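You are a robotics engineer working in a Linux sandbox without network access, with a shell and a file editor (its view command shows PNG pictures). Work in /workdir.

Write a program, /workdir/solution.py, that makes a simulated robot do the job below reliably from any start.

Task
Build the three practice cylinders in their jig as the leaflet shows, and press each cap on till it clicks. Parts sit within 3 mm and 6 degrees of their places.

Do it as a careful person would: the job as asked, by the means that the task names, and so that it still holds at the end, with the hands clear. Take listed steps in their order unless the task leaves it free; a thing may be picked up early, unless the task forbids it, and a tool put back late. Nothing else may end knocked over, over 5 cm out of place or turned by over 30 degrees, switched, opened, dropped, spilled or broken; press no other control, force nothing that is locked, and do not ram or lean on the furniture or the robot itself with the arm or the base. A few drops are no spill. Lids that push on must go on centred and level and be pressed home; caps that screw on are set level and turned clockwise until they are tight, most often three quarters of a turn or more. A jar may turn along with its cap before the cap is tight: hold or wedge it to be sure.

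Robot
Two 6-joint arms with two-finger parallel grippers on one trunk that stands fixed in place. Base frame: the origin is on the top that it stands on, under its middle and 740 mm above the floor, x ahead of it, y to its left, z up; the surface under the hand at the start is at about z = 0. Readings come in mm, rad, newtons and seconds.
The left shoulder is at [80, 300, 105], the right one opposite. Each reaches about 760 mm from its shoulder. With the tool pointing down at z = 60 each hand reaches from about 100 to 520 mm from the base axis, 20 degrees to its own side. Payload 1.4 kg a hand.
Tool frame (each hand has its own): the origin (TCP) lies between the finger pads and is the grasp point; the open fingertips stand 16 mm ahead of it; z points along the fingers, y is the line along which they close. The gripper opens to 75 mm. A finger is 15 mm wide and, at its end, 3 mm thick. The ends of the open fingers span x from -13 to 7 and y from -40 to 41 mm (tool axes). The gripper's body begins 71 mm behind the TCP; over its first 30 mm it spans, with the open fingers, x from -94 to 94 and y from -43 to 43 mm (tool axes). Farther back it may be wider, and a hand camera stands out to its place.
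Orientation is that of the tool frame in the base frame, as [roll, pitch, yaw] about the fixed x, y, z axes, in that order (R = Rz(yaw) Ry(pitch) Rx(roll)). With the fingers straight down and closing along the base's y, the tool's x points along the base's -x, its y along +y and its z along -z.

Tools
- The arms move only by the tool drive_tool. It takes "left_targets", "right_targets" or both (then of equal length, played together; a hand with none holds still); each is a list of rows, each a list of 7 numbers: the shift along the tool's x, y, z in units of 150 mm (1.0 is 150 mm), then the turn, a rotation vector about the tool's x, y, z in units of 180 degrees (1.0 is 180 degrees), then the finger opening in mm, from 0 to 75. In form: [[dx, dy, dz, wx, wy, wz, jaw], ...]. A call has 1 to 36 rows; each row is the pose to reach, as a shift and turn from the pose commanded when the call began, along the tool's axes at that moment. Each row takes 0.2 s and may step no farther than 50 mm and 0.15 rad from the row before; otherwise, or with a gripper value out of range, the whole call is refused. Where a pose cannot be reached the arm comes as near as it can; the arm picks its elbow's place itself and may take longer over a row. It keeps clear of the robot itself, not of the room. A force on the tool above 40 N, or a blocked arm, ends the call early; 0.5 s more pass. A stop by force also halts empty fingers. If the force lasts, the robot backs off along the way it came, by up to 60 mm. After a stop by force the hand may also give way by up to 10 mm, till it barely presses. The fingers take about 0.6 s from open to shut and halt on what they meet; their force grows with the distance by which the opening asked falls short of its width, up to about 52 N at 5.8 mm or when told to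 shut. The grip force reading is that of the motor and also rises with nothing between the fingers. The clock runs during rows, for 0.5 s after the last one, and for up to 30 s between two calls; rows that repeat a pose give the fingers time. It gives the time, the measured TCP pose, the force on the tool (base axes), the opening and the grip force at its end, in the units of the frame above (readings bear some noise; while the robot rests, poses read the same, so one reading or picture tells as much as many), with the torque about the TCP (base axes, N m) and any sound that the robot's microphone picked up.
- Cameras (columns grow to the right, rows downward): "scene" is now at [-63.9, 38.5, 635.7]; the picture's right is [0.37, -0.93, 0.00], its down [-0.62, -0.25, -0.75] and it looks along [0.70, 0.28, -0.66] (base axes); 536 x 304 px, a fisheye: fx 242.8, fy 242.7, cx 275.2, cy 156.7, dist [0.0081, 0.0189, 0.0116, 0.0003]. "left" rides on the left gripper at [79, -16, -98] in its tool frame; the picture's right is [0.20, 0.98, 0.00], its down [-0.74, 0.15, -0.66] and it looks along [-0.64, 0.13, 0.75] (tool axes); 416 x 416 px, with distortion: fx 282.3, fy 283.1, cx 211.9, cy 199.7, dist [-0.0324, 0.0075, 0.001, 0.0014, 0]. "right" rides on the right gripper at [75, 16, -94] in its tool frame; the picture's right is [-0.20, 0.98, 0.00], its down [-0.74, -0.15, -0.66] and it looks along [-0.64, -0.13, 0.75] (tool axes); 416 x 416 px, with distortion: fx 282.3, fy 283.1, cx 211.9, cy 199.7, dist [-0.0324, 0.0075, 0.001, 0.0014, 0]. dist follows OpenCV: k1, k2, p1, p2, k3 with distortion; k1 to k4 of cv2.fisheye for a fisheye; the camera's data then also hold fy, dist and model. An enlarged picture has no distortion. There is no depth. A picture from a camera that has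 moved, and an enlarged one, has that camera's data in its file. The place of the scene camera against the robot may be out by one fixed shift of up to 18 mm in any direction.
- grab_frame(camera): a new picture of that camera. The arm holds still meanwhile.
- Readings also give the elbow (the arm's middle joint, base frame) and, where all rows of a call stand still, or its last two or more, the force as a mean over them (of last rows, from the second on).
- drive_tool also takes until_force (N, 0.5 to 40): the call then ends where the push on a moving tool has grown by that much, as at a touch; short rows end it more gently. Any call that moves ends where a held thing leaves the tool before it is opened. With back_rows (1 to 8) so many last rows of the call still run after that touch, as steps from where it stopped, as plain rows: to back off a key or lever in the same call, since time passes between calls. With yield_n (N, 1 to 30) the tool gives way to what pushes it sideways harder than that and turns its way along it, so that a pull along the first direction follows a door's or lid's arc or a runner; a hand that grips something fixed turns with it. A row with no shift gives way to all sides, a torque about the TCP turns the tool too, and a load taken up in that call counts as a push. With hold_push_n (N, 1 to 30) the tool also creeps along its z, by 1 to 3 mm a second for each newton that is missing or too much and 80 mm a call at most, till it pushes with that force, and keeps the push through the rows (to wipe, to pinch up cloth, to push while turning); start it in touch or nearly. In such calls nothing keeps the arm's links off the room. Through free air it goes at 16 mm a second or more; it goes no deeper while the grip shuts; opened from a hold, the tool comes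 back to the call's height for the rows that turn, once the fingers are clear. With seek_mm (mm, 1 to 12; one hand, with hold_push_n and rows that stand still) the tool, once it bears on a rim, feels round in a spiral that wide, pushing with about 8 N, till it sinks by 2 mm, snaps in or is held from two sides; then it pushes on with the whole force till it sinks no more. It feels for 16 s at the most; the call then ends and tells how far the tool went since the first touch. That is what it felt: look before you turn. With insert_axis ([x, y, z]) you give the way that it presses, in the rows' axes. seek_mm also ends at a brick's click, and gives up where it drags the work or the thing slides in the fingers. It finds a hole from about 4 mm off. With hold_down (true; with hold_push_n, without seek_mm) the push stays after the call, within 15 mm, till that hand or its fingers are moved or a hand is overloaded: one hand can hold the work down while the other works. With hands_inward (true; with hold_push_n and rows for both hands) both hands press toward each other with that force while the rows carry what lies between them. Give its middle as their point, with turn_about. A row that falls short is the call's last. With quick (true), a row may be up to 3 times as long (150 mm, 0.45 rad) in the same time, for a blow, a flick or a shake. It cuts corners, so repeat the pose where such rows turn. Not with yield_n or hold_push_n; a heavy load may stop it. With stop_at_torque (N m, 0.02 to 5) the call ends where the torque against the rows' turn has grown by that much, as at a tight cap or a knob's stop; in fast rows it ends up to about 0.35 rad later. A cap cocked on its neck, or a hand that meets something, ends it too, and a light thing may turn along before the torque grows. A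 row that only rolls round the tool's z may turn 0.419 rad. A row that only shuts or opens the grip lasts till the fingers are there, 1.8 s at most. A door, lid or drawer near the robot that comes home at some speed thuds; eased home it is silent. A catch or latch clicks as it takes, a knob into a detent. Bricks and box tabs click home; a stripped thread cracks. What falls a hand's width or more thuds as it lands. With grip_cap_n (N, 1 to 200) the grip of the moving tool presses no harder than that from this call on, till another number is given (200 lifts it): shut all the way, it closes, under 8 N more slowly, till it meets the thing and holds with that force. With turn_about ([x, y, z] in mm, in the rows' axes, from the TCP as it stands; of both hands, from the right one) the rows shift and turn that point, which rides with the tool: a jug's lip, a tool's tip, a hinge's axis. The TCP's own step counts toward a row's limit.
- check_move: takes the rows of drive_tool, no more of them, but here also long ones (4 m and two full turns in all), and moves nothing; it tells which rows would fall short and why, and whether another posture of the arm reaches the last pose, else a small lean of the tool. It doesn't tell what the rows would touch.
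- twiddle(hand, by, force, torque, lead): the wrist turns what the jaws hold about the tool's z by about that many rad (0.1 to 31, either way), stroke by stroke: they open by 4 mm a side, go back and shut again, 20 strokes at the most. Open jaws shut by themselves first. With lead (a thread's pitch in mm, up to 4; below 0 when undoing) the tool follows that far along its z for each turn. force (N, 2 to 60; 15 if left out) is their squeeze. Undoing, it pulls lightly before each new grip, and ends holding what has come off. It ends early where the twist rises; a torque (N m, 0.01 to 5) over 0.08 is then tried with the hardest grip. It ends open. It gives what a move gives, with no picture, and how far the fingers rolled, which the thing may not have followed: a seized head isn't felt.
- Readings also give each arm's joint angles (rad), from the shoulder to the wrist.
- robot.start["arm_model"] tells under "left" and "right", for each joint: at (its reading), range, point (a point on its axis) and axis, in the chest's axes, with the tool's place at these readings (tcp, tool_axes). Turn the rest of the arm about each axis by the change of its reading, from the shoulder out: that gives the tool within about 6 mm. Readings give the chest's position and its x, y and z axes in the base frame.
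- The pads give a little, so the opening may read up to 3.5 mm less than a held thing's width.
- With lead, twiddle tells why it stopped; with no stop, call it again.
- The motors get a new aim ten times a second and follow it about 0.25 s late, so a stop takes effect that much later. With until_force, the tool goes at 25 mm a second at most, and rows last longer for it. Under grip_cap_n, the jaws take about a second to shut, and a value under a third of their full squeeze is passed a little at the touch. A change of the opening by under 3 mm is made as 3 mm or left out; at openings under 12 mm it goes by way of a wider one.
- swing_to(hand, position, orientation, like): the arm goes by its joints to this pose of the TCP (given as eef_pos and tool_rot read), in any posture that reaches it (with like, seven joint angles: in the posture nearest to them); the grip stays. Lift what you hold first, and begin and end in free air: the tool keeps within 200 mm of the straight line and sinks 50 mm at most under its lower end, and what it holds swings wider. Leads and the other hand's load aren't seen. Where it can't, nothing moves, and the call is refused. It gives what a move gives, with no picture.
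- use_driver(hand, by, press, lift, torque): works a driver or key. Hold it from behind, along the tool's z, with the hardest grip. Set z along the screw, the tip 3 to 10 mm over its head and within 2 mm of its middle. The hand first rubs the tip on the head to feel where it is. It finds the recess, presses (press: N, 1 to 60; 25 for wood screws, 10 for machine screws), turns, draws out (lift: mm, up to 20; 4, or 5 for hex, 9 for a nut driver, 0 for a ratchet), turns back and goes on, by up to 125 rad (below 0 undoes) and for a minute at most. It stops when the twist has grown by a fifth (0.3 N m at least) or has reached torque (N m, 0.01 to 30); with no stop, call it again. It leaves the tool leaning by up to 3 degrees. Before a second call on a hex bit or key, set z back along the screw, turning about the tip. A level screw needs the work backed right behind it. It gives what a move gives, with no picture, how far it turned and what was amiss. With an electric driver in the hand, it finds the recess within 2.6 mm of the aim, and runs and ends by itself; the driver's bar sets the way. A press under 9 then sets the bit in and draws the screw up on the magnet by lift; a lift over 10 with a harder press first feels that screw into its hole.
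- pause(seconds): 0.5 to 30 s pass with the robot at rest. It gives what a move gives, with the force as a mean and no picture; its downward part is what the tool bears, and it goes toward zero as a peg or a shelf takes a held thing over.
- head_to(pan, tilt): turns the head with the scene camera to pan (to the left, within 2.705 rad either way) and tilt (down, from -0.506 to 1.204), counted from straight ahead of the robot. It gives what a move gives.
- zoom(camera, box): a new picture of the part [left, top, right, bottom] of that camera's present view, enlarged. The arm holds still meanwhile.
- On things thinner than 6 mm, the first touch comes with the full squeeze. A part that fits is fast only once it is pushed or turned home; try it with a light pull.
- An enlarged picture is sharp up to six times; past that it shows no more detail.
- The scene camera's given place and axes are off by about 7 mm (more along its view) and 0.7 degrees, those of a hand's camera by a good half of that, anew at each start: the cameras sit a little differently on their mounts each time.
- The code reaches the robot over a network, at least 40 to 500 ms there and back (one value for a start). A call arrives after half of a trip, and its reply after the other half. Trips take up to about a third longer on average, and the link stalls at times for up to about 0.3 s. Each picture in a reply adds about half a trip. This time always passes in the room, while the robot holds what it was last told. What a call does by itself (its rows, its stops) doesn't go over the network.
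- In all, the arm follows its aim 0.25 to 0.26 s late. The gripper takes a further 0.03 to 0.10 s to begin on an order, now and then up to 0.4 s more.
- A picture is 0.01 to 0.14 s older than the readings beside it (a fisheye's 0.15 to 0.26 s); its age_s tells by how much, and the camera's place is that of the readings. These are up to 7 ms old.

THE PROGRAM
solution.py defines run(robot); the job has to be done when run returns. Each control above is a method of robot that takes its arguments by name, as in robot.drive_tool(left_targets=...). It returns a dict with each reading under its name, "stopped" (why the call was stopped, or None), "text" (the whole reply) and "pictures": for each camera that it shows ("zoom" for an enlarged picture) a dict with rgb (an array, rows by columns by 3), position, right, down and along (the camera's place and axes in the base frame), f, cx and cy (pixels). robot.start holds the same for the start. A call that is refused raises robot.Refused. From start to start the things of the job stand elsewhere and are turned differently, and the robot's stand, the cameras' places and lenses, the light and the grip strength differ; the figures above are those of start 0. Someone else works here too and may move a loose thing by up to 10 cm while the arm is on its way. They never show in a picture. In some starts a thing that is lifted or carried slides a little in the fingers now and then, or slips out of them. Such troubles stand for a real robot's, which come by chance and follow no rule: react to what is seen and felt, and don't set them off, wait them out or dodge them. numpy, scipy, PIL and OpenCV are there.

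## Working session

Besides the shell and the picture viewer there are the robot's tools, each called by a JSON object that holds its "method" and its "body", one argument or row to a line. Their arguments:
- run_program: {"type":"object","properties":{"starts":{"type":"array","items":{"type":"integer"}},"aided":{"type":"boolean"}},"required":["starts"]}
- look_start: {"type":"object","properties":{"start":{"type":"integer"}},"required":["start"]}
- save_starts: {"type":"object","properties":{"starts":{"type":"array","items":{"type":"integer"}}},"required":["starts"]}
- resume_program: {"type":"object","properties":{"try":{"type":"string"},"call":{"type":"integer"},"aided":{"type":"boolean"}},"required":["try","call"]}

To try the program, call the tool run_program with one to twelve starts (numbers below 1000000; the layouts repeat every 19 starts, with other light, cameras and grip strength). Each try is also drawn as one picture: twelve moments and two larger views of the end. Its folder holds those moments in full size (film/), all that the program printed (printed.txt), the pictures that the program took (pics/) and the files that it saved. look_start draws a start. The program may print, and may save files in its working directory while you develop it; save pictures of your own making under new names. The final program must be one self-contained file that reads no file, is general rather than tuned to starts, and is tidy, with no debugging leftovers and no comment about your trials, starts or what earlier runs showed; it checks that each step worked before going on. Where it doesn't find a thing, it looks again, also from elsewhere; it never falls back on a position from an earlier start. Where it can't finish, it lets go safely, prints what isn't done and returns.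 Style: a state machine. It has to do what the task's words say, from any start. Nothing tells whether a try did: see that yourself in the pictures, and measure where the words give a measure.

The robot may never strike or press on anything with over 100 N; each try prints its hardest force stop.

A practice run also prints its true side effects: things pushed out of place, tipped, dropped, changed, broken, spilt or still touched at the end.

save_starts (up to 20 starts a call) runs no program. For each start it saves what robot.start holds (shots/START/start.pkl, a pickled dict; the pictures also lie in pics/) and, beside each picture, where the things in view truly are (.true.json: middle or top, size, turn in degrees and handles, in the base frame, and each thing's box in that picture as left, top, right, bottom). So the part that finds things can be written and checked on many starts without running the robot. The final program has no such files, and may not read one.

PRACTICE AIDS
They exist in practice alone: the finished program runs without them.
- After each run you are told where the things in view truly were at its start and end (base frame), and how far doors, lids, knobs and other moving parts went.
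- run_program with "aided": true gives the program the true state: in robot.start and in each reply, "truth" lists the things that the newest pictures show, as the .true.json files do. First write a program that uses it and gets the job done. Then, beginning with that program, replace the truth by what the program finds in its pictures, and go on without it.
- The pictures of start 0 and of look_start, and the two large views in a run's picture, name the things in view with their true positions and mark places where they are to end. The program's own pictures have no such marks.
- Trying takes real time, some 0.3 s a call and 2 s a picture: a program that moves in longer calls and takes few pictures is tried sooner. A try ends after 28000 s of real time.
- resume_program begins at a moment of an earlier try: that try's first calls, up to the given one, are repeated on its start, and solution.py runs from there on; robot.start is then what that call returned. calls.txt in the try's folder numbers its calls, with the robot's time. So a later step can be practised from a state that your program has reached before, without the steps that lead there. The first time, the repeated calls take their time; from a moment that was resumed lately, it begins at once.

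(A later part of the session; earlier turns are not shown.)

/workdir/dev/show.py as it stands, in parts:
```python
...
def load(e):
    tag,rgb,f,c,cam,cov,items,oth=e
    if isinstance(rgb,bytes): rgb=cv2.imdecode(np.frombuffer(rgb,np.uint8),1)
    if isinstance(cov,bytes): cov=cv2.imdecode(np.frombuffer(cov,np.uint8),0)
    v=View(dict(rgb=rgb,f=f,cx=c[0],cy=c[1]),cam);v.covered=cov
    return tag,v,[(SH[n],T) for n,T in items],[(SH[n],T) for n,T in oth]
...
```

```bash
cd /workdir; cat src/30_arm.py src/40_plan.py
```

```text
# ---------------------------------------------------------------- the arms

TRAVEL_Z = 85.0     # at this height of the TCP the fingers pass over everything on the bench


class Trouble(Exception):
    """A step did not work out."""


class Linkage:
    """An arm's geometry, for telling where it can reach and where its links then are."""

    def __init__(self, model, chest):
        at, limits = np.array(model["at"]), np.array(model["range"])
        base, shoulder, _, elbow, wrist, side_joint, roll_joint = np.array(model["point"]) + chest
        roll_axis = np.array(model["axis"][6])
        knuckle = roll_joint + roll_axis * ((side_joint - roll_joint) @ roll_axis)
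        self.axis = base * (1, 1, 0)
        self.shoulder = np.array([norm((shoulder - base)[:2]), shoulder[2]])
        self.upper, self.fore = norm(elbow - shoulder), norm(wrist - elbow)
        self.link = norm(knuckle - wrist)
        self.knuckle = np.array(model["tool_axes"]) @ (knuckle - model["tcp"] - chest)
        slopes = [np.arctan2(norm(v[:2]), v[2]) for v in (elbow - shoulder, wrist - elbow)]
        self.zero = np.array([slopes[0] - at[1], slopes[1] - slopes[0] - at[3],
                              at[1] + at[3] - slopes[1], -limits[5].mean(), 0.0])
        self.limits = limits[[1, 3, 4, 5, 6]]

    def bearing(self, point):
        return np.arctan2(*(point - self.axis)[1::-1])

    def posture(self, T):
        """The least angle left to a joint's end (below 0 out of reach), and the places of
        shoulder, elbow, wrist and knuckle."""
        knuckle = carry(T, self.knuckle)
        plane = turn(self.bearing(knuckle) * UP)
        R = plane.T @ T[:3, :3]
        pitch = np.arctan2(R[0, 2], R[2, 2]) % (2 * np.pi)
        swing, roll = np.arcsin(np.clip(R[1, 2], -1, 1)), np.arctan2(R[1, 0], R[1, 1])
        end = np.array([norm((knuckle - self.axis)[:2]), knuckle[2]])
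        wrist = end - self.link * np.array([np.sin(pitch), np.cos(pitch)])
        span = wrist - self.shoulder
        cosine = (span @ span - self.upper ** 2 - self.fore ** 2) / (2 * self.upper * self.fore)
        bend = np.arccos(np.clip(cosine, -1, 1))
        slope = np.arctan2(*span) - np.arctan2(self.fore * np.sin(bend),
                                               self.upper + self.fore * np.cos(bend))
        joints = np.array([slope, bend, pitch - slope - bend, swing, roll]) - self.zero
        room = min((joints - self.limits[:, 0]).min(), (self.limits[:, 1] - joints).min(),
                   0.92 - cosine)
        elbow = self.shoulder + self.upper * np.array([np.sin(slope), np.cos(slope)])
        flat = np.array([self.shoulder, elbow, wrist, end])
        return room, self.axis + np.insert(flat, 1, 0, axis=1) @ plane.T


class Arm:
    """One arm with its camera. T is the best guess of the tool's true pose: the readings, put
    right by the error that the camera last measured against a thing on the bench."""

    def __init__(self, robot, side):
        self.robot, self.side = robot, side
        start = robot.start
        self.linkage = Linkage(start["arm_model"][side], np.array(start["chest position"]))
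        self.lens = start["pictures"][side]
        self.jaw, self.parked, self.clicked = 75.0, False, False
        self.tilt, self.offset = np.eye(3), np.zeros(3)
        self.take(start)
        self.mount = inv(self.reading) @ camera_pose(self.lens)

    def take(self, reply):
        rotation = Rotation.from_euler("xyz", reply[f"{self.side}_tool_rot"]).as_matrix()
        self.reading = pose(rotation, reply[f"{self.side}_eef_pos"])
        self.force = np.array(reply[f"{self.side}_wrist_force"])
        self.width = reply[f"{self.side}_grip_width"]
        self.reply = reply
        self.clicked |= bool(re.search(r"heard.*(snap|click)", reply["text"]))

    def plane(self, T):
        return turn(self.linkage.bearing(carry(T, self.linkage.knuckle)) * UP)

    @property
    def T(self):
        plane = self.plane(self.reading)
        return pose(plane @ self.tilt @ plane.T @ self.reading[:3, :3],
                    self.reading[:3, 3] - self.offset)

    def as_read(self, T):
        """What the readings will be with the tool truly at T."""
        plane = self.plane(T)
        return pose(plane @ self.tilt.T @ plane.T @ T[:3, :3], T[:3, 3] + self.offset)

    def register(self, seen, known, trust=1.0):
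        """Learns the readings' error from a thing that is seen at one pose and is at another."""
        relative, plane = inv(self.T) @ seen, self.plane(self.reading)
        correction = turn(trust * turn_of(known[:3, :3] @ seen[:3, :3].T))
        self.tilt = plane.T @ correction @ plane @ self.tilt
        self.offset += (self.T @ relative)[:3, 3] - known[:3, 3]

    def rows(self, poses):
        back = inv(self.reading)
        steps = [back @ self.as_read(T) for T in poses]
        return {f"{self.side}_targets": [
            [*map(float, S[:3, 3] / 150), *map(float, turn_of(S[:3, :3]) / np.pi), self.jaw]
            for S in steps]}

    def drive(self, poses, jaw=None, **guards):
        """Moves through the poses, one row each; tells whether it got to the last one."""
        self.jaw = self.jaw if jaw is None else float(np.clip(jaw, 0, 75))
        self.parked = False
        self.take(self.robot.drive_tool(**self.rows(poses), **guards))
        return not self.reply["stopped"]

    def route(self, start, goal, stride):
        """Poses from start to goal, on an arc round the arm's base, eased at both ends."""
        def polar(T):
            bearing = self.linkage.bearing(T[:3, 3])
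            rest = turn(-heading(T) * UP) @ T[:3, :3]
            radius = norm((T[:3, 3] - self.linkage.axis)[:2])
            return np.array([radius, bearing, T[2, 3], wrap(heading(T) - bearing)]), rest

        (a, rest), (b, goal_rest) = polar(start), polar(goal)
        d, swing = b - a, turn_of(goal_rest @ rest.T)
        length = norm([d[0], d[1] * max(a[0], b[0]), d[2]])
        angle = abs(d[1] + d[3]) + norm(swing)
        count = int(np.ceil(max(length / stride, angle / 0.11, 1e-3)))
        shares = np.arange(1, count + 1) / count
        poses = []
        for share in 0.5 * shares + 0.25 * (1 - np.cos(np.pi * shares)):
            radius, bearing, z, yaw = a + share * d
            poses.append(pose(turn((bearing + yaw) * UP) @ turn(share * swing) @ rest,
                              self.linkage.axis + (radius * np.cos(bearing),
                                                   radius * np.sin(bearing), z)))
        return poses

    def move(self, *goals, jaw=None, stride=35.0):
        """Moves through free air to each of the goals in turn."""
        poses = [self.T]
        for goal in goals:
            poses += self.route(poses[-1], goal, stride)
        for first in range(1, len(poses), 30):
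            lead = self.route(self.T, poses[first], stride)[:-1] if first > 1 else []
            if not self.drive(lead + poses[first:first + 30], jaw):
                raise Trouble(f"the {self.side} arm stopped: {self.reply['stopped']}")
        if norm(self.T[:3, 3] - goals[-1][:3, 3]) > 20:
            raise Trouble(f"the {self.side} arm fell short")

    def first_blocked(self, *goals):
        """The number of the first of these goals that the robot would stop short of, or None."""
        legs = [self.route(start, goal, 35.0)[::-5][::-1]
                for start, goal in zip((self.T,) + goals, goals)]
        text = self.robot.check_move(**self.rows(sum(legs, [])[:36]))["text"]
        short = re.search(r"short: rows? (\d+)", text)
        return short and int(np.searchsorted(np.cumsum([len(leg) for leg in legs]), int(short[1])))

    def lower(self, goal, stride, force):
        """Goes straight to goal, unless it meets a push of that force; tells whether it did."""
        start = self.T
        way, swing = goal[:3, 3] - start[:3, 3], turn_of(goal[:3, :3] @ start[:3, :3].T)
        count = int(np.clip(np.ceil(norm(way) / stride), 1 + norm(swing) / 0.1, 35))
        return self.drive([pose(turn(share * swing) @ start[:3, :3], start[:3, 3] + share * way)
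                           for share in np.arange(1, count + 1) / count], until_force=force)

    def raised(self, z):
        """The present pose, lifted so that the TCP is at least at this height."""
        return shift(z=max(z - self.T[2, 3], 0)) @ self.T

    def grip(self, opening):
        self.drive([self.T], opening)

    def park(self):
        """Goes up and aside, out of the way of the other arm and of the scene camera."""
        if not self.parked:
            side = np.sign(self.linkage.axis[1])
            rest = pose(tool_rotation(side * 15 * DEG, 50 * DEG), (280, side * 360, 330))
            self.move(self.raised(TRAVEL_Z), rest)
            self.parked = True

    def look(self, points=None):
        """A picture from the hand's camera: enlarged to hold these points, or the whole view."""
        height, width = self.lens["rgb"].shape[:2]
        box = [0, 0, width, height]
        if points is not None:
            local = carry(inv(self.T @ self.mount), points)
            pixels = local[:, :2] / np.maximum(local[:, 2:], 20) * self.lens["f"]
            pixels += self.lens["cx"], self.lens["cy"]
            low, high = pixels.min(0), pixels.max(0)
            half = np.clip((high - low).max() / 2, 36, min(height, width) / 2)
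            middle = np.clip((low + high) / 2, half, np.array([width, height]) - half)
            box = np.r_[middle - half, middle + half]
        reply = self.robot.zoom(camera=self.side, box=[int(round(v)) for v in box])
        view = View(reply["pictures"]["zoom"], self.T @ self.mount)
        margin = int(1.2 / view.pixel_size(self.T[:3, 3]) + 2)
        view.cover([carry(self.T, hull) for hull in Fingers(self.width).hulls()], margin)
        return view

    def calibrate(self):
        """Finds where the camera truly sits on the gripper, from the open fingers' outline."""
        fingers, upright = Fingers(self.width), pose(np.diag([1.0, -1.0, -1.0]))
        view = self.look(carry(self.T, [(x, y, z) for y in (-62, 62)
                                        for x, z in ((20, 25), (-15, -30))]))
        view.camera = upright @ self.mount
        view.covered[:] = 0
        _, guess = search(view, fingers, upright, 21, heights=np.arange(-15, 16, 3))[0]
        found = fit([view], fingers, guess, (2, 1.5, 1, 0.7, 0.5, 0.5), 10,
                    np.array([0.4, 0.01, 0.6]) * DEG)
        if found.support < 0.55:
            return False
        self.mount = inv(found.T) @ upright @ self.mount
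        return True


# ---------------------------------------------------------------- choosing how to hold a part

CLEAR_Z = 62.0          # nothing that belongs to the job stands higher than this
BENCH_DEPTH = 560.0     # leaflets may stand beyond this x
PICK_MARGIN, PUT_MARGIN = 18.0, 8.0     # how much wider than a part the fingers open
PRESS_OPENING = 22.0    # the fingertips then bear on a cap and clear the rod
RELAY_COST = 7.0        # a way that costs more is weighed against one by a spot on the table
LEANS = np.array([-30, -20, -10, 0, 5, 10, 15, 20, 25, 30, 35, 40, 50]) * DEG
TOPPLED_LEANS = np.arange(-130, 131, 10) * DEG


@dataclass
class Stance:
    """How the hand stands at a part, in the part's frame; back draws the fingertips back from its
    middle."""
    yaw: float
    lean: float
    back: float = 0.0
    cost: float = 0.0

    def at(self, part):
        """The tool's pose that holds the part."""
        R = tool_rotation(self.yaw, self.lean)
        position = -R @ (0.5 + 4 * np.sin(self.lean) - self.back, 0, 14)
        position[2] = part.shape.grip_z - (Fingers.TIP @ R[2]).min()
        return part.T @ pose(R, position)

    def touching(self, point):
        """The tool's pose that has the fingertips' lowest edge on both sides of this point."""
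        R = tool_rotation(self.yaw, self.lean)
        return pose(R, point - R @ (0.4 + 5.6 * np.tanh(self.lean / 0.1), 0, 16))


@cache
def hand_points(opening):
    """Points over the fingers, the gripper's body and the camera, in the tool's frame."""
    fingers = Fingers(opening)
    tip, knee, root = (np.array(c, float) for c in (fingers.TIP, fingers.KNEE, fingers.ROOT))
    levels = [tip + s * (knee - tip) for s in (0, 0.25, 0.5, 0.75)]
    levels += [knee + s * (root - knee) for s in (0, 0.2, 0.4, 0.6, 0.8, 1)]
    finger = np.vstack([c[:2] + s * (c[2:] - c[:2]) for c in levels for s in np.linspace(0, 1, 5)])
    body = [(x, y, z) for x in (-94, -50, 15) for y in (-43, 0, 43) for z in (-71, -101)]
    camera = [(x, y, z) for x, z in ((68, -82), (96, -88), (96, -120)) for y in (-36, 0, 36)]
    return np.vstack([*fingers.both(finger), body, camera])


def robot_gap(arm, T, links):
    """How far the hand stays from its own upper arm, the two bases and the head's pole."""
    balls = np.array([(85, 20 * np.sign(arm.mount[1, 3]), -143, 25), (-2, 37, -18, 19),
                      (-2, -37, -18, 19), (-10, 47, -64, 26), (-10, -47, -64, 26)])
    centres, base = carry(T, balls[:, :3]), arm.linkage.axis
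    other_base = base * (1, -1, 1)
    gaps = [norm(links[2:, :2], axis=1).min() - 90]
    for start, end, radius in ((links[0], links[1], 40), (base, base + 140 * UP, 45),
                               (other_base, other_base + 140 * UP, 80), (0 * UP, 700 * UP, 35)):
        along = np.clip((centres - start) @ (end - start) / norm(end - start) ** 2, 0, 1)
        gaps += list(norm(centres - start - np.outer(along, end - start), axis=1)
                     - balls[:, 3] - radius)
    return min(gaps)


class Site:
    """A part that an arm may work on, with the things around it."""

    def __init__(self, arm, part, margin, things):
        self.arm, self.part, shape = arm, part, part.shape
        self.hand = hand_points(shape.grip_width + margin)
        self.marks = carry(part.T, ring(shape.radius, shape.height / 2, 6)[:, :3])
        self.near = [(other, inv(T)) for other, T in things
                     if not isinstance(other, Round) or norm((T - part.T)[:2, 3]) < 160]

    def cost(self, stance):
        """What speaks against this stance, and how near the hand then comes to a thing."""
        arm, T = self.arm, stance.at(self.part)
        points, lifted = carry(T, self.hand), shift(z=CLEAR_Z - self.part.place[2]) @ T
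        room, links = arm.linkage.posture(arm.as_read(T))
        if room < 0.04 or points[:, 2].min() < 0.5:
            return np.inf, np.inf
        room = min(room, arm.linkage.posture(arm.as_read(lifted))[0])
        own = robot_gap(arm, arm.as_read(T), links)
        if room < 0.04 or own < -2:
            return np.inf, np.inf
        gap = min([other.gaps(carry(back, points)).min() for other, back in self.near]
                  + [points[-27:, 2].min() - 15])
        if gap < 1.0:
            return np.inf, gap
        eye, hidden = carry(shift(z=15) @ T, arm.mount[:3, 3]), np.zeros(len(self.marks), bool)
        for other, back in self.near:
            if isinstance(other, Round):
                hidden |= other.hides(carry(back, self.marks), carry(back, eye), 1.0)
        return (30 * max(0.16 - room, 0) + 0.02 * max(28 - own, 0) ** 2
                + 0.15 * max(9 - gap, 0) ** 2 + 0.06 * max(points[:, 0].max() - BENCH_DEPTH, 0)
                + 8 * hidden.mean() + 0.3 * stance.back), gap

    def stances(self, lean, facing, favourite, weight):
        """The possible stances with this lean, the best first. Their headings go round in steps
        from facing, and weight tells how much the favourite heading is preferred."""
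        found = []
        for yaw in facing + np.arange(24) * 15 * DEG:
            for back in (0.0, 3.0):
                stance = Stance(favourite + wrap(yaw - favourite), lean, back)
                cost, gap = self.cost(stance)
                stance.cost = cost + weight * (stance.yaw - favourite) ** 2
                found += [stance] if np.isfinite(cost) else []
                if gap > 4 or self.part.place[2] > 2:
                    break
        return sorted(found, key=lambda stance: stance.cost)


def table_ways(arm, part, things, facing):
    """For each lean, the stances for taking a part from the table or leaving it there. One that
    was not made out before is seen from another side."""
    site = Site(arm, part, PICK_MARGIN, things)
    if part.toppled:
        facing = np.arctan2(part.T[1, 2], part.T[0, 2])
        return [site.stances(lean, facing, facing, 0) for lean in TOPPLED_LEANS]
    favourite = arm.linkage.bearing(part.place) + 0.7 * part.doubts
    return [site.stances(lean, facing, favourite, 0.5) for lean in LEANS]


def jig_ways(arm, part, things, facing):
    """The same for putting it into the jig, whose labels are best seen when facing it."""
    site = Site(arm, part, PUT_MARGIN, things)
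    return [site.stances(lean, facing, facing, 2.0) for lean in LEANS if -DEG < lean < 28 * DEG]


@dataclass
class Grasp:
    """One way for an arm to take a part from one place to another: by the first of these stances
    at either end."""
    arm: Arm = None
    picks: list = ()
    puts: list = ()

    @property
    def pick(self):
        return self.picks[0]

    @property
    def put(self):
        return self.puts[0]

    @property
    def slant(self):
        """How far the part is from upright when it is let go."""
        return abs(self.pick.lean - self.put.lean)

    @property
    def cost(self):
        if not (self.picks and self.puts):
            return np.inf
        return (self.pick.cost + self.put.cost + 30 * self.slant ** 2
                + 12 * (self.put.lean - 8 * DEG) ** 2)


def best_grasp(pick_ways, put_ways, slant=0.0):
    """The best arm and lean, from the ways that each arm has at the two places."""
    grasps = [Grasp(arm, picks, puts) for arm in pick_ways
              for picks, puts in product(pick_ways[arm], put_ways[arm]) if picks and puts]
    return min((grasp for grasp in grasps if grasp.slant <= slant), key=lambda grasp: grasp.cost,
               default=Grasp())
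```

```bash
cd /workdir; cat src/50_job.py
```

```text
# ---------------------------------------------------------------- the job

@dataclass(frozen=True)
class Step:
    """One part's way into the jig, by the heights of its foot over the table."""
    shape: Round
    slot: int
    rim: float      # where it meets what it goes into or over
    inside: float   # below this it is surely in
    low: float      # how far down the fingers take it
    seat: float     # where it ends

    def __str__(self):
        return f"{self.shape.name} of the {HOUSINGS[self.slot].colour} cylinder"

    def at(self, z):
        return shift(0, JIG.POCKETS[self.slot], z)


LEAFLET = (
    [Step(shape, slot, rim=12, inside=8.8, low=6, seat=6) for slot, shape in enumerate(HOUSINGS)],
    [Step(shape, slot, rim=27, inside=14, low=9, seat=9)
     for slot, shape in enumerate((SMALL_PISTON, LARGE_PISTON, LARGE_PISTON))],
    [Step(SPRING, slot, rim=47, inside=40, low=35, seat=15) for slot in range(3)],
    [Step(CAP, slot, rim=47, inside=36, low=32, seat=27.2) for slot in range(3)])


def around(shape, T, margin):
    """Points that a picture has to hold to show the part with that margin."""
    reach = shape.radius + margin
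    return carry(T, np.vstack([ring(reach, z, reach)[:, :3] for z in (0, shape.height)]))


class Job:
    """The state machine. Each state is a method that returns the next state."""
    TRIES_PER_STEP = 6

    def __init__(self, robot):
        self.robot = robot
        self.arms = [Arm(robot, side) for side in ("left", "right")]
        self.done, self.troubles = [], Counter()
        self.jig, self.camera_drop, self.surveys = None, 0.0, 0
        self.loose, self.missed, self.mirages, self.lookouts = [], [], [], []
        self.known_ways, self.attempts = {}, 0
        self.step = self.part = self.plan = self.spot = self.held = None

    def run(self):
        state = self.prepare
        while state:
            try:
                state = state()
            except (Trouble, self.robot.Refused) as trouble:
                print(f"Trouble in '{state.__name__}': {trouble}")
                state = self.recovery(state)
        for step in sum(LEAFLET, []):
            if step not in self.done:
                print(f"Not done: {step}")

    def recovery(self, failed):
        """The state that follows a trouble: the hand is freed, then comes a fresh look."""
        self.troubles[self.step] += 1
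        if self.held is not None and self.arm.width > 4:
            return self.let_go if failed in (self.put_aside, self.set_down) else self.put_aside
        self.held = None
        if failed in (self.align, self.insert):
            return self.release
        if failed == self.finish:
            return None
        return self.survey if self.troubles[self.step] < self.TRIES_PER_STEP + 2 else self.finish

    # ------------------------------------------------------------ what is known

    @property
    def arm(self):
        return self.plan.arm

    def open_steps(self):
        """What is left of the first of the leaflet's steps that is not through."""
        dead = {step.slot for step in sum(LEAFLET, [])
                if self.troubles[step] >= self.TRIES_PER_STEP and step not in self.done}
        left = ([step for step in steps if step not in self.done and step.slot not in dead]
                for steps in LEAFLET)
        return next((steps for steps in left if steps), [])

    def stock(self, shape):
        """The surest sightings of loose parts of this shape, no more than there can be."""
        count = sum(step.shape is shape and step not in self.done for step in sum(LEAFLET, []))
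        return [part for part in self.loose if part.shape is shape][:count]

    def fixed(self, without_slot=None):
        """The jig and what is built in it."""
        return [(JIG, self.jig)] + [(step.shape, self.jig @ step.at(step.seat))
                                    for step in self.done if step.slot != without_slot]

    def things(self, without=None, without_slot=None):
        """What the hand has to keep clear of."""
        shapes = {part.shape for part in self.loose}
        parts = [part for shape in shapes for part in self.stock(shape) if part is not without]
        return self.fixed(without_slot) + [(part.shape, shift(*part.place)) for part in parts]

    def note(self, parts):
        """Adds sightings, but none that were disproved or are known already."""
        self.loose += [part for part in parts if not any(
            other.shape is part.shape and norm(other.place - part.place) < 1.9 * part.shape.radius
            for other in self.loose + self.mirages)]
        self.known_ways = {}
        self.loose.sort(key=lambda part: -part.merit * (1 if part.place[0] < 535 else 0.75))

    def free_spots(self):
        """Free places on the table between the arms."""
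        grid = np.array(list(product(range(190, 471, 20), range(-220, 221, 20), [0.0])))
        room = np.min([shape.gaps(carry(inv(T), grid)) for shape, T in self.things(self.part)], 0)
        spots = []
        for k in np.argsort(0.1 * norm(grid - (300, 0, 0), axis=1) - np.minimum(room, 70)):
            if room[k] > 36 and all(norm(grid[k] - spot) > 70 for spot in spots):
                spots.append(grid[k])
        return spots[:14]

    def ways(self, find, shape, place, things):
        """Each arm's ways to work at place; they are kept till something changes."""
        key, facing = (shape, *place), np.arctan2(self.jig[1, 0], self.jig[0, 0])
        if key not in self.known_ways:
            self.known_ways[key] = {arm: find(arm, shape, place, things, facing)
                                    for arm in self.arms}
        return self.known_ways[key]

    def make_room(self, arm):
        for idle in self.arms:
            if idle is not arm:
                idle.park()

    # ------------------------------------------------------------ looking round

    def prepare(self):
        for arm in self.arms:
            if not arm.calibrate():
                arm.park()
                arm.calibrate()
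        return self.survey

    def bench_views(self):
        """Enlarged pictures of the whole bench from the scene camera."""
        self.robot.head_to(pan=(0.0, 0.12, -0.12)[self.surveys % 3], tilt=1.05)
        picture = self.robot.grab_frame(camera="scene")["pictures"]["scene"]
        rim = list(product(np.linspace(*BENCH[:, 0], 3), np.linspace(*BENCH[:, 1], 3), [0, 38]))
        local = carry(inv(camera_pose(picture)), rim)
        aside = norm(local[:, :2], axis=1, keepdims=True)
        pixels = local[:, :2] / aside * np.arctan2(aside, local[:, 2:]) * picture["f"]
        pixels = np.clip(pixels + (picture["cx"], picture["cy"]), 0, picture["rgb"].shape[1::-1])
        overlap, low = 24, pixels.min(0)
        pitch = (pixels.max(0) - low - overlap) / (4, 2)
        views = []
        for tile in product(range(4), range(2)):
            box = np.r_[low + pitch * tile, low + pitch * tile + pitch + overlap]
            zoom = self.robot.zoom(camera="scene", box=[int(v) for v in box])["pictures"]["zoom"]
            views.append(View(zoom, shift(z=-self.camera_drop) @ camera_pose(zoom)))
        return views

    def survey(self):
        for arm in self.arms:
            arm.park()
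        views, first = self.bench_views(), self.jig is None
        self.surveys += 1
        if first:
            found = find_jig(views)
            if found.support < 0.7:
                raise Trouble("the jig is not to be seen")
            self.jig, self.camera_drop = upright(found.T, found.T[:3, 3] * (1, 1, 0)), found.T[2, 3]
            for view in views:
                view.camera = shift(z=-self.camera_drop) @ view.camera
        self.loose = []
        self.note(find_parts(views, self.fixed()))
        self.lookouts = [np.array([x, y, 0.0])
                         for x, y in product((200, 330, 460), range(-420, 421, 120))]
        return self.take_bearings if first else self.choose

    def take_bearings(self):
        """Finds how the arms' readings lie against the scene camera, by a look at the jig."""
        arm = self.arms[0 if self.jig[1, 3] > 0 else 1]
        arm.move(Stance(0, 10 * DEG).at(CAP, self.jig[:3, 3] + 75 * UP))
        self.sight_jig(arm, radius=40)
        for other in self.arms:
            other.offset = arm.offset.copy()
        return self.choose

    def sweep(self):
        """Looks for a missing part with a hand's camera, from one more place."""
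        if not self.lookouts:
            self.mirages = []
            raise Trouble(f"no {self.step.shape.name} is to be found")
        near = self.jig[:3, 3] if self.part is None else self.part.place
        self.lookouts.sort(key=lambda place: -norm(place - near))
        place = self.lookouts.pop()
        arm = self.arms[0 if place[1] > 0 else 1]
        T = Stance(arm.linkage.bearing(place), 10 * DEG).at(SPRING, place + 110 * UP)
        if arm.linkage.posture(T)[0] > 0.05:
            self.make_room(arm)
            arm.move(arm.raised(TRAVEL_Z), T, jaw=75)
            self.note([part for part in find_parts([arm.look()], self.fixed()) if part.merit > 0.3])
        return self.choose

    # ------------------------------------------------------------ planning

    def choose(self):
        """Settles which part goes where next, and by which arm."""
        steps = self.open_steps()
        if not steps:
            return self.finish
        shapes = {step.shape for step in steps}
        parts = [part for shape in shapes for part in self.stock(shape)]
        if not parts:
            self.step = steps[0]
            return self.sweep
        picks = {part: self.ways(table_ways, part.shape, part.place, self.things(part))
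                 for part in parts}
        puts = {step: self.ways(jig_ways, step.shape, (self.jig @ step.at(step.low))[:3, 3],
                                self.things(None, step.slot)) for step in steps}
        grasps = {(step, part): best_grasp(picks[part], puts[step])
                  for step, part in product(steps, parts) if step.shape is part.shape}

        def cost(pair):
            return min(grasps[pair].cost, RELAY_COST + 5) if pair in grasps else 100

        pairs = min((list(zip(steps, order))
                     for order in permutations(parts + [None] * len(steps), len(steps))),
                    key=lambda pairs: sum(map(cost, pairs)))
        self.step, self.part = min(pairs, key=cost)
        self.plan, self.spot = grasps[self.step, self.part], None
        if self.plan.cost > RELAY_COST:
            self.plan_relay(picks[self.part], puts[self.step])
        if not np.isfinite(self.plan.cost):
            raise Trouble(f"no way to take the {self.part.shape.name}")
        return self.rehearse

    def plan_relay(self, pick_ways, put_ways):
        """Takes the way over a free spot on the table if that is the better one."""
        least, things = self.plan.cost - 2, self.things(self.part)
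        for spot in self.free_spots():
            ways = self.ways(table_ways, self.part.shape, spot, things)
            first, second = best_grasp(pick_ways, ways), best_grasp(ways, put_ways)
            if second.cost < RELAY_COST and first.cost + second.cost < least:
                least, self.plan, self.spot = first.cost + second.cost, first, spot

    def rehearse(self):
        """Has the robot check the way, and strikes out a stance that it can't take."""
        arm, shape = self.arm, self.part.shape
        self.make_room(arm)
        grasp, put = self.over_part(shape.grip_z), self.plan.put.at(shape, self.target())
        aside = [shift(*4 * sign * arm.plane(grasp)[:, axis]) @ grasp
                 for sign, axis in product((1, -1), (0, 1))]
        blocked = arm.first_blocked(
            arm.raised(TRAVEL_Z), self.over_part(CLEAR_Z + 8), self.over_part(30), *aside,
            self.over_part(CLEAR_Z), shift(z=CLEAR_Z - self.target()[2]) @ put, put)
        if blocked is None:
            return self.approach
        (self.plan.picks if blocked < 8 else self.plan.puts).pop(0)
        return self.choose

    # ------------------------------------------------------------ fetching a part

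    def target(self):
        return self.in_slot(self.step.low) if self.spot is None else self.spot

    def over_part(self, tips):
        """The tool's pose for the grasp, lifted till the fingertips are at this height. Close to
        the arm's own base the way up slants outward."""
        shape, place = self.part.shape, self.part.place
        away = place - self.arm.linkage.axis
        slant = 0.6 * away / norm(away) * max(tips - 30, 0) * (norm(away) < 150)
        return shift(*slant + (tips - shape.grip_z) * UP) @ self.plan.pick.at(shape, place)

    def approach(self):
        """Goes over the part, and makes sure that it is there and free to take."""
        arm, part, shape = self.arm, self.part, self.part.shape
        stand_off = shift(x=min(BENCH_DEPTH - 45 - part.place[0], 0))
        arm.move(arm.raised(TRAVEL_Z), stand_off @ self.over_part(CLEAR_Z + 8), jaw=75)
        view = arm.look()
        seen = find_again(view, part, self.fixed())
        if seen is None:
            if any(norm(other.place - part.place) < 12 for other in self.missed):
                self.mirages.append(part)
            self.missed.append(part)
            raise Trouble(f"the {shape.name} is not where it was")
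        error = shift(*part.place - seen[:3, 3])
        arm.register(seen, upright(seen, part.place), 0)
        view.camera = error @ view.camera
        things = self.things(part) + [
            (other.shape, other.T) for other in find_parts([view], self.fixed())
            if other.merit > 0.4 and norm(other.place - part.place) > shape.radius]
        clutter = Clutter(view, things + [(shape, error @ seen)])
        site = Site(arm, shape, part.place, PICK_MARGIN, things + [(clutter, np.eye(4))])
        picks = self.plan.picks
        picks[:] = site.stances(picks[0].lean, picks[0].yaw, picks[0].yaw, 2.0)
        while picks and arm.first_blocked(
                *map(self.over_part, (CLEAR_Z, 30, shape.grip_z))) is not None:
            picks.pop(0)
        if not picks:
            return self.choose
        arm.move(self.over_part(CLEAR_Z), jaw=shape.grip_width + PICK_MARGIN)
        return self.grasp

    def grasp(self):
        arm, part, shape = self.arm, self.part, self.part.shape
        for tips, radius in ((CLEAR_Z, 12), (shape.height + 7, 6), (shape.height + 7, 5)):
            if tips < CLEAR_Z:
                arm.move(self.over_part(tips), stride=15)
            view = arm.look(around(shape, shift(*part.place), radius + 5))
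            seen = locate(view, shape, shift(*part.place), radius, 3 * DEG, self.things(part))
            if (seen.support < 0.62 or abs(seen.T[2, 3]) > radius + 2
                    or colour_of(view, shape, seen.T) != shape.colour):
                raise Trouble(f"the {shape.name} does not show plainly")
            arm.register(seen.T, upright(seen.T, part.place), 0.7)
            if tips < CLEAR_Z and norm((arm.T - self.over_part(tips))[:2, 3]) < 3:
                break
        goal = self.over_part(shape.grip_z)
        for _ in range(3):
            if arm.lower(goal, 5, 8) or arm.T[2, 3] < goal[2, 3] + 2:
                break
        else:
            raise Trouble(f"the fingers do not get down round the {shape.name}")
        held = inv(arm.T) @ upright(seen.T, part.place)
        arm.grip(0)
        if not self.holds():
            arm.grip(shape.grip_width + PICK_MARGIN)
            raise Trouble(f"the fingers missed the {shape.name}")
        self.held, self.attempts, arm.clicked = held, 0, False
        return self.carry

    def holds(self):
        return abs(self.arm.width - (self.part.shape.grip_width - 1.5)) < 3

    def feel_held(self):
        if not self.holds():
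            raise Trouble(f"the {self.part.shape.name} has slipped")

    def measure_held(self):
        """Finds how the part sits in the fingers."""
        arm, shape = self.arm, self.part.shape
        self.feel_held()
        view = arm.look(around(shape, arm.T @ self.held, 10))
        seen = locate(view, shape, arm.T @ self.held, 7, 6 * DEG)
        if norm((seen.T - arm.T @ self.held)[:3, 3]) > 3:
            seen = locate(view, shape, seen.T, 4, 4 * DEG)
        if seen.support < 0.55:
            raise Trouble(f"the {shape.name} has shifted in the fingers")
        self.held = inv(arm.T) @ seen.T

    def tool_for(self, foot):
        """The tool's pose that has the held part upright with its foot at this point."""
        R = tool_rotation(self.plan.put.yaw, self.plan.put.lean)
        R = turn_onto(R @ self.held[:3, 2], UP) @ R
        return pose(R, foot - R @ self.held[:3, 3])

    def foot(self):
        return (self.arm.T @ self.held)[:3, 3]

    def carry(self):
        arm = self.arm
        arm.move(self.over_part(30 + self.part.shape.grip_z),
                 self.over_part(CLEAR_Z + self.part.shape.grip_z), stride=20)
        self.feel_held()
        arm.move(self.tool_for(self.target() * (1, 1, 0) + CLEAR_Z * UP), stride=25)
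        self.measure_held()
        return self.align if self.spot is None else self.set_down

    def lift_clear(self):
        self.arm.move(shift(z=max(CLEAR_Z - self.foot()[2], 0)) @ self.arm.T, stride=10)

    def put_aside(self):
        """Takes a part that can't go in now to a free spot."""
        arm, things = self.arm, self.things(self.part)
        self.lift_clear()
        for spot in self.free_spots():
            bearing = arm.linkage.bearing(spot)
            site = Site(arm, self.part.shape, spot, PICK_MARGIN, things)
            puts = site.stances(self.plan.put.lean, bearing, bearing, 0.5)
            if puts and puts[0].cost < RELAY_COST:
                self.spot, self.plan.puts = spot, puts
                break
        else:
            self.spot, self.plan.puts = self.part.place, self.plan.picks
        arm.move(self.tool_for(self.spot + CLEAR_Z * UP), stride=25)
        return self.set_down

    def set_down(self):
        self.arm.move(self.tool_for(self.spot + 16 * UP), stride=15)
        return self.let_go

    def let_go(self):
        """Lowers the part till it stands, and leaves it there."""
        arm, held, self.held, self.known_ways = self.arm, self.held, None, {}
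        floor = shift(z=-(arm.T @ held)[2, 3] - 7) @ arm.T
        for _ in range(3):
            if arm.lower(floor, 2, 6) or (arm.T @ held)[2, 3] < 6:
                break
        self.part.T = shift(*(arm.T @ held)[:2, 3])
        arm.grip(self.part.shape.grip_width + PICK_MARGIN)
        arm.move(arm.raised(TRAVEL_Z), stride=15)
        return self.choose

    # ------------------------------------------------------------ putting it in

    def sight_jig(self, arm, radius=0):
        """Takes the arm's bearings from the jig; tells whether the held part sits as it did."""
        view = arm.look()
        cover = self.things()[1:] if self.held is None else self.things(self.part)[1:] + [
            (self.part.shape, arm.T @ self.held)]
        guess, reaches = self.jig, (4, 3, 2, 1.5, 1, 0.7)
        found = fit([view], JIG, guess, reaches, 15, 6 * DEG, cover) if not radius else Fit(guess)
        if found.support < 0.75:
            _, guess = search(view, JIG, guess, max(radius, 15), (-6, 0, 6),
                              np.arange(-4, 5, 2) * DEG, cover[-1:], step=3)[0]
            move = guess @ inv(self.jig)
            cover = [(shape, move @ T) for shape, T in cover[:-1]] + cover[-1:]
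            found = fit([view], JIG, guess, reaches, 15, 6 * DEG, cover)
        if found.support < 0.65:
            raise Trouble("the jig does not show plainly")
        steady = True
        if self.held is not None:
            shape, expected = self.part.shape, arm.T @ self.held
            seen = fit([view], COIL if shape is SPRING else shape, expected, (1.5, 1, 0.8), 0.7,
                       1.5 * DEG)
            steady = seen.support > 0.55 and norm((seen.T - expected)[:3, 3]) < 1.2
        arm.register(found.T, self.jig)
        return steady

    def in_slot(self, z):
        return (self.jig @ self.step.at(z))[:3, 3]

    def hover(self, z):
        """Comes to this height over the slot, always by the same last moves, so that the joints'
        friction and play act the same way each time."""
        arm, goal = self.arm, self.tool_for(self.in_slot(z))
        sideways = arm.plane(goal)[:, 1]
        arm.move(shift(*(4 * sideways + 7 * UP)) @ goal, shift(z=7) @ goal, goal, goal, stride=12)

    def align(self):
        """Brings the part's foot just over the rim that it has to pass."""
        rim, doubts = self.step.rim, 0
        self.sight_jig(self.arm, radius=25)
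        if rim < 20:
            self.hover(rim + 18)
            self.sight_jig(self.arm)
        for _ in range(8):
            self.hover(rim + 4)
            self.feel_held()
            if not self.sight_jig(self.arm) and doubts < 2:
                doubts += 1
                self.lift_clear()
                self.measure_held()
            elif norm((self.foot() - self.in_slot(0))[:2]) < 1.0:
                break
        return self.insert

    def insert(self):
        """Lowers the part gently, and sees how far it has got."""
        arm, step = self.arm, self.step
        for _ in range(4):
            way = (self.in_slot(step.low - 1) - self.foot()) * (0.5, 0.5, 1)
            arm.lower(shift(*way) @ arm.T, 2, 9)
            self.feel_held()
            self.sight_jig(arm)
            if self.foot()[2] < step.inside:
                return self.release
            if self.foot()[2] > step.rim - 2.5 and arm.force[2] > 4:
                break
        self.attempts += 1
        if self.attempts == 4:
            raise Trouble(f"the {step.shape.name} does not go in")
        self.lift_clear()
        self.measure_held()
        return self.align

    def release(self):
        arm = self.arm
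        arm.grip(self.step.shape.grip_width + PUT_MARGIN)
        self.held, self.known_ways, self.attempts = None, {}, 0
        self.loose.remove(self.part)
        arm.move(arm.raised(arm.T[2, 3] + 12), arm.raised(75), stride=12)
        return self.check

    def check(self):
        """Makes sure that the part sits in its place, and a cap also that it has clicked."""
        arm, step = self.arm, self.step
        for rise in (0, 20):
            arm.move(shift(z=rise) @ arm.T, jaw=75)
            self.sight_jig(arm)
            view = arm.look(around(RED_HOUSING, self.jig @ step.at(15), 12))
            if is_at(view, step.shape, self.jig @ step.at(step.seat), self.fixed()):
                break
        else:
            first = LEAFLET[0][step.slot]
            if not is_at(view, first.shape, self.jig @ first.at(first.seat), self.fixed(step.slot)):
                self.done = [other for other in self.done if other.slot != step.slot]
            raise Trouble(f"the {step.shape.name} does not sit in its place")
        if step.shape is CAP and not arm.clicked:
            return self.press
        self.done.append(step)
        print(f"Done: {step}")
        return self.choose

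    def press(self):
        """Presses the cap with the fingertips, on both sides of the rod, till it clicks."""
        arm, top, depth = self.arm, self.step.seat + CAP.height, 0
        self.attempts += 1
        if self.attempts > 3:
            self.troubles[self.step] = self.TRIES_PER_STEP
            raise Trouble("the cap does not click")
        arm.move(self.plan.put.touching(self.in_slot(top + 12)), jaw=PRESS_OPENING, stride=12)
        arm.move(self.plan.put.touching(self.in_slot(top + 4)), stride=3)
        while not arm.clicked and depth < 33 and arm.force[2] < 32:
            arm.drive([shift(z=-z) @ arm.T for z in (1, 2, 3)])
            depth += 3
        arm.drive([shift(z=share * (depth + 5)) @ arm.T for share in (0.3, 0.6, 1)])
        arm.move(arm.raised(75), stride=12)
        return self.check

    def finish(self):
        for arm in self.arms:
            arm.park()
        return None


def run(robot):
    Job(robot).run()
```

```bash
cd /workdir; cat dbg.py dbg_drop.py; cat dev/summ.py; cat dev/show.py; cat dev/lib.py; cat dev/t_lying2.py
```

```text
# ---- development logging
import pickle,time,traceback
np.set_printoptions(precision=1,suppress=True,linewidth=200)
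LOG=[];NOTE=[];JOB=[None]
def note(*a):
    j=JOB[0];NOTE.append(f"[{max(x.reply.get('time_s',0) for x in j.arms):.0f}] "+' '.join(f'{x:.2f}' if isinstance(x,(float,np.floating)) else str(x) for x in a))
def rec(tag,view,items,others=()):
    if not hasattr(view,'idx'):
        view.idx=len(LOG);LOG.append([tag,cv2.imencode('.jpg',view.rgb.astype(np.uint8),[1,97])[1].tobytes(),view.f,view.centre,view.camera,cv2.imencode('.png',view.covered)[1].tobytes(),[],[(s.name,T) for s,T in others]])
    LOG[view.idx][6]+=[(s.name,T) for s,T in items];return view.idx
def _wrap(name):
    f=globals()[name]
    def g(*a,**k):
        r=f(*a,**k);who=traceback.extract_stack(limit=3)[-2].name
        if name=='locate':
            i=rec(who,a[0],[(COIL if a[1] is SPRING else a[1],r.T)],a[5] if len(a)>5 else ());note(' locate',who,f'#{i}',a[1].name,'sup',r.support,'cl',closeness(a[0],COIL if a[1] is SPRING else a[1],r.T,a[5] if len(a)>5 else ()),r.seen,'d',r.T[:3,3]-a[2][:3,3],'tilt',r.T[:2,2]/DEG,colour_of(a[0],a[1],r.T))
        elif name=='find_parts':
            for v in a[0]: i=rec(who,v,[(p.shape,p.T) for p in r])
            note(' parts',who,f'#{i}',[(p.shape.name,*p.place[:2].round().astype(int).tolist(),round(float(p.merit),2)) for p in r][:16])
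        elif who=='sight_jig':
            i=rec('jig',a[0][0],[(a[1],r.T)],a[6] if len(a)>6 else ());note('  fit',f'#{i}',a[1].name,'sup',r.support,r.seen,'d',r.T[:3,3]-a[2][:3,3])
        return r
    globals()[name]=g
for _n in ('locate','find_parts','fit'): _wrap(_n)
def _state(name):
    f=getattr(Job,name)
    def g(self,*a,**k):
        if name not in('sight_jig','hover'): note(name.upper())
        try: r=f(self,*a,**k)
        except Exception as e: note('!!',name,repr(e));raise
        if name in('choose','approach') and r.__name__ in('rehearse','grasp'): p=self.plan;note('=====' if name=='choose' else ' restance',self.step,self.part.place[:2],p.arm.side,np.array([p.pick.lean,p.pick.yaw,p.put.yaw])/DEG,p.pick.back,'cost',float(p.cost),'spot',self.spot)
        if name=='sight_jig' and self.held is not None: note('  foot',carry(inv(self.jig),self.foot())-(0,JIG.POCKETS[self.step.slot],0),'tilt',(self.arm.T@self.held)[:2,2]/DEG,'F',self.arm.force,'steady',r,'off',self.arm.offset)
        return r
    g.__name__=name;setattr(Job,name,g)
for _n in [n for n in 'prepare take_bearings rehearse survey sweep choose approach grasp carry set_down align insert press release check put_aside let_go finish sight_jig right_part'.split() if hasattr(Job,n)]: _state(_n)
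_drive=Arm.drive
def drive(self,poses,jaw=None,**g):
    r=_drive(self,poses,jaw,**g);rp=self.reply
    ex=[l for l in rp['text'].split('\n') if l and not l.startswith(('left_','right_','time_s','chest','head pan','left joints','right joints'))]
    who=[f.name for f in traceback.extract_stack(limit=5)[:-1] if f.name not in('g','run','drive')]
    note('   mv','/'.join(who[-2:]),len(poses),'err',(self.T-poses[-1])[:3,3],'F',self.force,'w',self.width,(rp['stopped'] or '')[:110],[x for x in ex if x!=rp['stopped']] or '');return r
Arm.drive=drive
_fb=Arm.first_blocked
def fb(self,*g):
    r=_fb(self,*g)
    if r is not None: note('  blocked',r)
    return r
Arm.first_blocked=fb
def run(robot):
    JOB[0]=Job(robot);t0=time.process_time()
    try: JOB[0].run()
    finally:
        pickle.dump(LOG,open('log.pkl','wb'));open('notes.txt','w').write('\n'.join(NOTE)+'\n');print('cpu',round(time.process_time()-t0))


# ---- forced drops (development only)
PHASES=[0]
_rng=np.random.default_rng(int(time.time()*1e3)%10**6);DROPPED=set()
def _truth(self,tag):
    r=self.robot.zoom(camera=self.arm.side,box=[0,0,416,416]);nm=self.part.shape.name.split()[-1]
    near=[t for t in r.get('truth',[]) if t['name'].split()[-1]==nm and norm(np.array(t['centre'][:2])-self.arm.reading[:2,3])<110]
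    note('DROPTRUTH',tag,self.part.shape.name,'hand',self.arm.reading[:3,3].round(),[(t['centre'],t['tilt']) for t in near],[l for l in self.arm.reply['text'].split('\n') if 'heard' in l])
def _drop(self,poses,k,tag):
    arm=self.arm;rows=arm.rows(poses)
    for row in rows[f'{arm.side}_targets'][k:]: row[6]=float(arm.width+9)
    arm.take(self.robot.drive_tool(**rows));arm.drive([arm.T],arm.width);arm.drive([arm.T],0);_truth(self,tag)
    raise Trouble('forced drop')
def _due(self,phase):
    if not hasattr(self,'phase'): self.phase={}
    p=self.phase.setdefault(self.step,_rng.choice(PHASES))
    if p==phase and self.step not in DROPPED:
        DROPPED.add(self.step);return True
_carry=Job.carry
def carry_(self):
    arm=self.arm
    if _due(self,0):
        poses=arm.route(arm.T,self.over_part(CLEAR_Z+self.part.shape.grip_z),20);_drop(self,poses,len(poses)-1,'lift')
    if _due(self,1):
        arm.move(self.over_part(CLEAR_Z+self.part.shape.grip_z),stride=20)
        poses=arm.route(arm.T,self.tool_for(self.target()*(1,1,0)+CLEAR_Z*UP),25);k=int(_rng.integers(0,len(poses)));_drop(self,poses[:k+3],k,'way')
    r=_carry(self)
    if _due(self,2): _drop(self,[arm.T],0,'over')
    return r
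carry_.__name__='carry';Job.carry=carry_
_hover=Job.hover
def hover_(self,z):
    _hover(self,z)
    if _due(self,3): _drop(self,[self.arm.T],0,'hover')
Job.hover=hover_
"""short summary of notable events in runs"""
import re,glob,sys,numpy as np
for f in sorted(glob.glob(f'runs/{sys.argv[1]}*/notes.txt')):
    out=[];state=''
    for l in open(f):
        w=l.split()
        if len(w)==2 and w[1].isupper(): state=w[1]
        m=re.search(r'locate measure_held (#\d+) (.*) sup ([\d.]+) .* d \[([^]]*)\] tilt \[([^]]*)\]',l)
        if m:
            d=np.array(m[4].split(),float);t=np.array(m[5].split(),float)
            if np.linalg.norm(d)>4.2 or np.linalg.norm(t)>4.5 or float(m[3])<0.7: out.append(f'held{m[1]} {m[2][-7:]} s{m[3]} d{d.round(0).astype(int).tolist()} t{t.round(0).astype(int).tolist()}'.replace(', ',','))
        if 'steady False' in l and state=='ALIGN': out.append('unsteady'+w[0])
        if 'left the tool' in l and ' mv ' in l: out.append('DROP'+w[0])
        if 'snap' in l and ' mv press 3' not in l: out.append('oddsnap'+w[0])
        if state in('SWEEP','PUT_ASIDE') and len(w)==2: out.append(state+w[0])
        if ' !! ' in l and not re.search('not where it was',l): out.append(w[0]+w[2]+':'+l.split('Trouble(')[-1][1:40])
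    txt=open(f).read()
    out.append(f"ins{txt.count('] INSERT')} press{txt.count('] PRESS')} relay{txt.count('] SET_DOWN')} surveys{txt.count('] SURVEY')}")
    print(f[5:-10],'; '.join(out)[:400])
from lib import *
import os
SH={s.name:s for s in (BLACK_HOUSING,RED_HOUSING,SILVER_HOUSING,SMALL_PISTON,LARGE_PISTON,SPRING,CAP,JIG,COIL)}
def rundir(n): return sorted(glob.glob('/workdir/runs/*'))[-1] if n=='last' else sorted(glob.glob(f'/workdir/runs/*_start{n}'))[-1]
def load(e):
    tag,rgb,f,c,cam,cov,items,oth=e
    if isinstance(rgb,bytes): rgb=cv2.imdecode(np.frombuffer(rgb,np.uint8),1)
    if isinstance(cov,bytes): cov=cv2.imdecode(np.frombuffer(cov,np.uint8),0)
    v=View(dict(rgb=rgb,f=f,cx=c[0],cy=c[1]),cam);v.covered=cov
    return tag,v,[(SH[n],T) for n,T in items],[(SH[n],T) for n,T in oth]
if __name__=='__main__':
    log=pickle.load(open(rundir(sys.argv[1])+'/log.pkl','rb'));sel=sys.argv[2].split(',');ims=[]
    for i,e in enumerate(log):
        if e[0] in sel or str(i) in sel or any('-' in s and int(s.split('-')[0])<=i<=int(s.split('-')[1]) for s in sel):
            tag,v,items,oth=load(e);ims.append(draw(v,[] if len(sys.argv)>5 else items,oth,f'{i} {tag}'))
    mont(ims,'/workdir/pics/m.png',int(sys.argv[3]) if len(sys.argv)>3 else 4,int(sys.argv[4]) if len(sys.argv)>4 else None)
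import glob,sys,pickle,time
for _f in sorted(glob.glob('/workdir/src/[0-8]*.py')): exec(compile(open(_f).read(),_f,'exec'))
sys.path.append('/workdir');from mont import mont
np.set_printoptions(precision=2,suppress=True,linewidth=170)
def toolT(r,s): return pose(Rotation.from_euler('xyz',r[s+'_tool_rot']).as_matrix(),r[s+'_eef_pos'])
def draw(view,items,others=(),text=None,k=1):
    im=np.clip(view.rgb[...,::-1],0,255).astype(np.uint8).copy()
    im[view.covered>0]=im[view.covered>0]*0.8+np.array([30,0,30])
    im=cv2.resize(im,None,fx=k,fy=k)
    for n,(shape,T) in enumerate(items):
        P,_=view.outline(shape,T,False,[o for o in others if o[1] is not T]);u=view.project(P);u=u[view.cells(u)[1]]
        for q in u: cv2.circle(im,tuple(np.rint(((q+.5)*k-.5)*8).astype(int)),8,[(0,255,0),(0,255,255),(255,0,255),(255,255,0)][n%4],-1,cv2.LINE_AA,3)
    if text: cv2.putText(im,text,(3,im.shape[0]-8),0,0.45,(0,255,255),1)
    return im
from show import *
cv2.setNumThreads(1)
cases=pickle.load(open('lying.pkl','rb'));part=int(sys.argv[1])
for k,(run,n,x,y,jig,e) in enumerate(cases):
    if k%2!=part: continue
    fixed=[(JIG,jig)]+[(s.shape,jig@s.at(s.seat)) for s in LEAFLET[0]]
    t=time.time();ps=[p for p in find_parts([load(e)[1]],fixed,[SH[n]]) if p.shape is SH[n]]
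    print(k,n[:5],round(time.time()-t),[(int(norm(p.shape.middle(p.T)[:2]-(x,y))),int(p.shape.middle(p.T)[2]),round(float(p.merit),2)) for p in ps[:3]],len(ps))
```

```bash
cd /workdir; grep -h -A4 "left the tool" runs/018*48/notes.txt runs/024*_start3/notes.txt | cut -c1-220 | head -24; diff src_023/25_find.py src/25_find.py | grep '^<' | head -70; python3 - <<'E'
import pickle
s=pickle.load(open('shots/0/start.pkl','rb'));print([[round(x,2) for x in r] for r in s['arm_model']['left']['range']])
E
```

```text
[130]    mv carry/move 4 err [-0.  -0.6 -3.5] F [-0.3 -0.2 -1.7] w 0.00 stopped in row 4 (left hand): the held thing left the tool; the commanded pose is now the measured one 
[130] !! carry Trouble('the left arm stopped: stopped in row 4 (left hand): the held thing left the tool; the commanded pose is now the measured one')
[130] SURVEY
[133]    mv park/move 15 err [ 1.1 -0.9  0. ] F [ 1.4 -0.6  2.5] w 0.00  
[133]  parts survey #41 [('cap', 457, -239, 0.79), ('cap', 486, -365, 0.75), ('cap', 196, -256, 0.73), ('large piston', 266, 119, 0.72), ('large piston', 415, -145, 0.67), ('spring', 210, -392, 0.58), ('spring', 396, -37
[133] CHOOSE
--
[146]    mv carry_/move 4 err [0.8 1.1 0.9] F [-0.2 -6.1 -2.4] w 0.00 stopped in row 4 (right hand): the held thing left the tool; the commanded pose is now the measured one 
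[146] SURVEY
[152]    mv park/move 26 err [ 0.5 -2.   0.5] F [ 0.5  1.2 -2.9] w 0.00  
[152]  parts survey #61 [('cap', 468, -180, 0.81), ('cap', 439, -272, 0.79), ('cap', 315, -297, 0.79), ('spring', 135, 11, 0.71), ('large piston', 276, 97, 0.69), ('large piston', 130, 123, 0.65), ('spring', 465, -122, 0
[152] CHOOSE
<     """A loose part, and how sure the sighting of it is."""
<         return self.T[:3, 3] * (1, 1, 0)
< def off_bench(point):
<     return norm(point[:2] - np.clip(point[:2], *BENCH))
< def scan(view, shape):
<     """Places on the table where the upright shape may stand."""
<             if off_bench(foot) > 60 or view.pixel_size(foot) > 1.2:
<             points, normals = view.outline(shape, shift(*foot), False)
<     return [place for place in places if not off_bench(place)]
< def stands_free(view, shape, place, fixed):
<     (_, jig), eye, middle = fixed[0], view.camera[:3, 3], [place + shape.height / 2 * UP]
<     return JIG.gaps(carry(inv(jig), [place]))[0] > 0 and not any(
<         other.hides(carry(inv(T), middle), carry(inv(T), eye), 4)[0] for other, T in fixed[1:])
< 
< 
< def sightings(view, fixed):
<     """All that looks like an upright part on the table in one view."""
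<     for outline in (RED_HOUSING, CAP, SMALL_PISTON, LARGE_PISTON, SPRING):
<         kinds = {shape.colour: shape for shape in (HOUSINGS if outline in HOUSINGS else [outline])}
<         for place in scan(view, outline):
<             shape = kinds.get(colour_of(view, outline, shift(*place)))
<             if shape is None or not stands_free(view, shape, place, fixed):
<                 continue
<             score, guess = search(view, shape, shift(*place), 4, step=1)[0]
<             seen = fit([view], shape, guess, (1.6, 1.4, 1.2), 4, DEG)
<             share = seen.seen / len(view.outline(shape, seen.T, False)[0])
<             if seen.support > 0.55 and share > 0.5:
<                 yield Part(shape, seen.T, score * seen.support * share)
<     view.forget()
< def find_parts(views, fixed):
<     """The upright parts on the table, the surest first."""
<     for part in sorted((part for view in views for part in sightings(view, fixed)),
<                        key=lambda part: -part.merit):
<         if all(norm(part.place - other.place) > 0.8 * (part.shape.radius + other.shape.radius)
<                for other in parts):
<     guesses = search(view, shape, shift(*part.place), 27, (-3, 3), count=4)
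<             and stands_free(view, shape, seen.T[:3, 3], fixed)]
<                key=lambda seen: seen.support - 0.01 * norm(seen.T[:2, 3] - part.place[:2]))
[[-2.58, 3.02], [-1.54, 2.06], [0.0, 0.0], [0.03, 3.05], [-1.54, 1.54], [0.03, 3.11], [-2.06, 2.06]]
```

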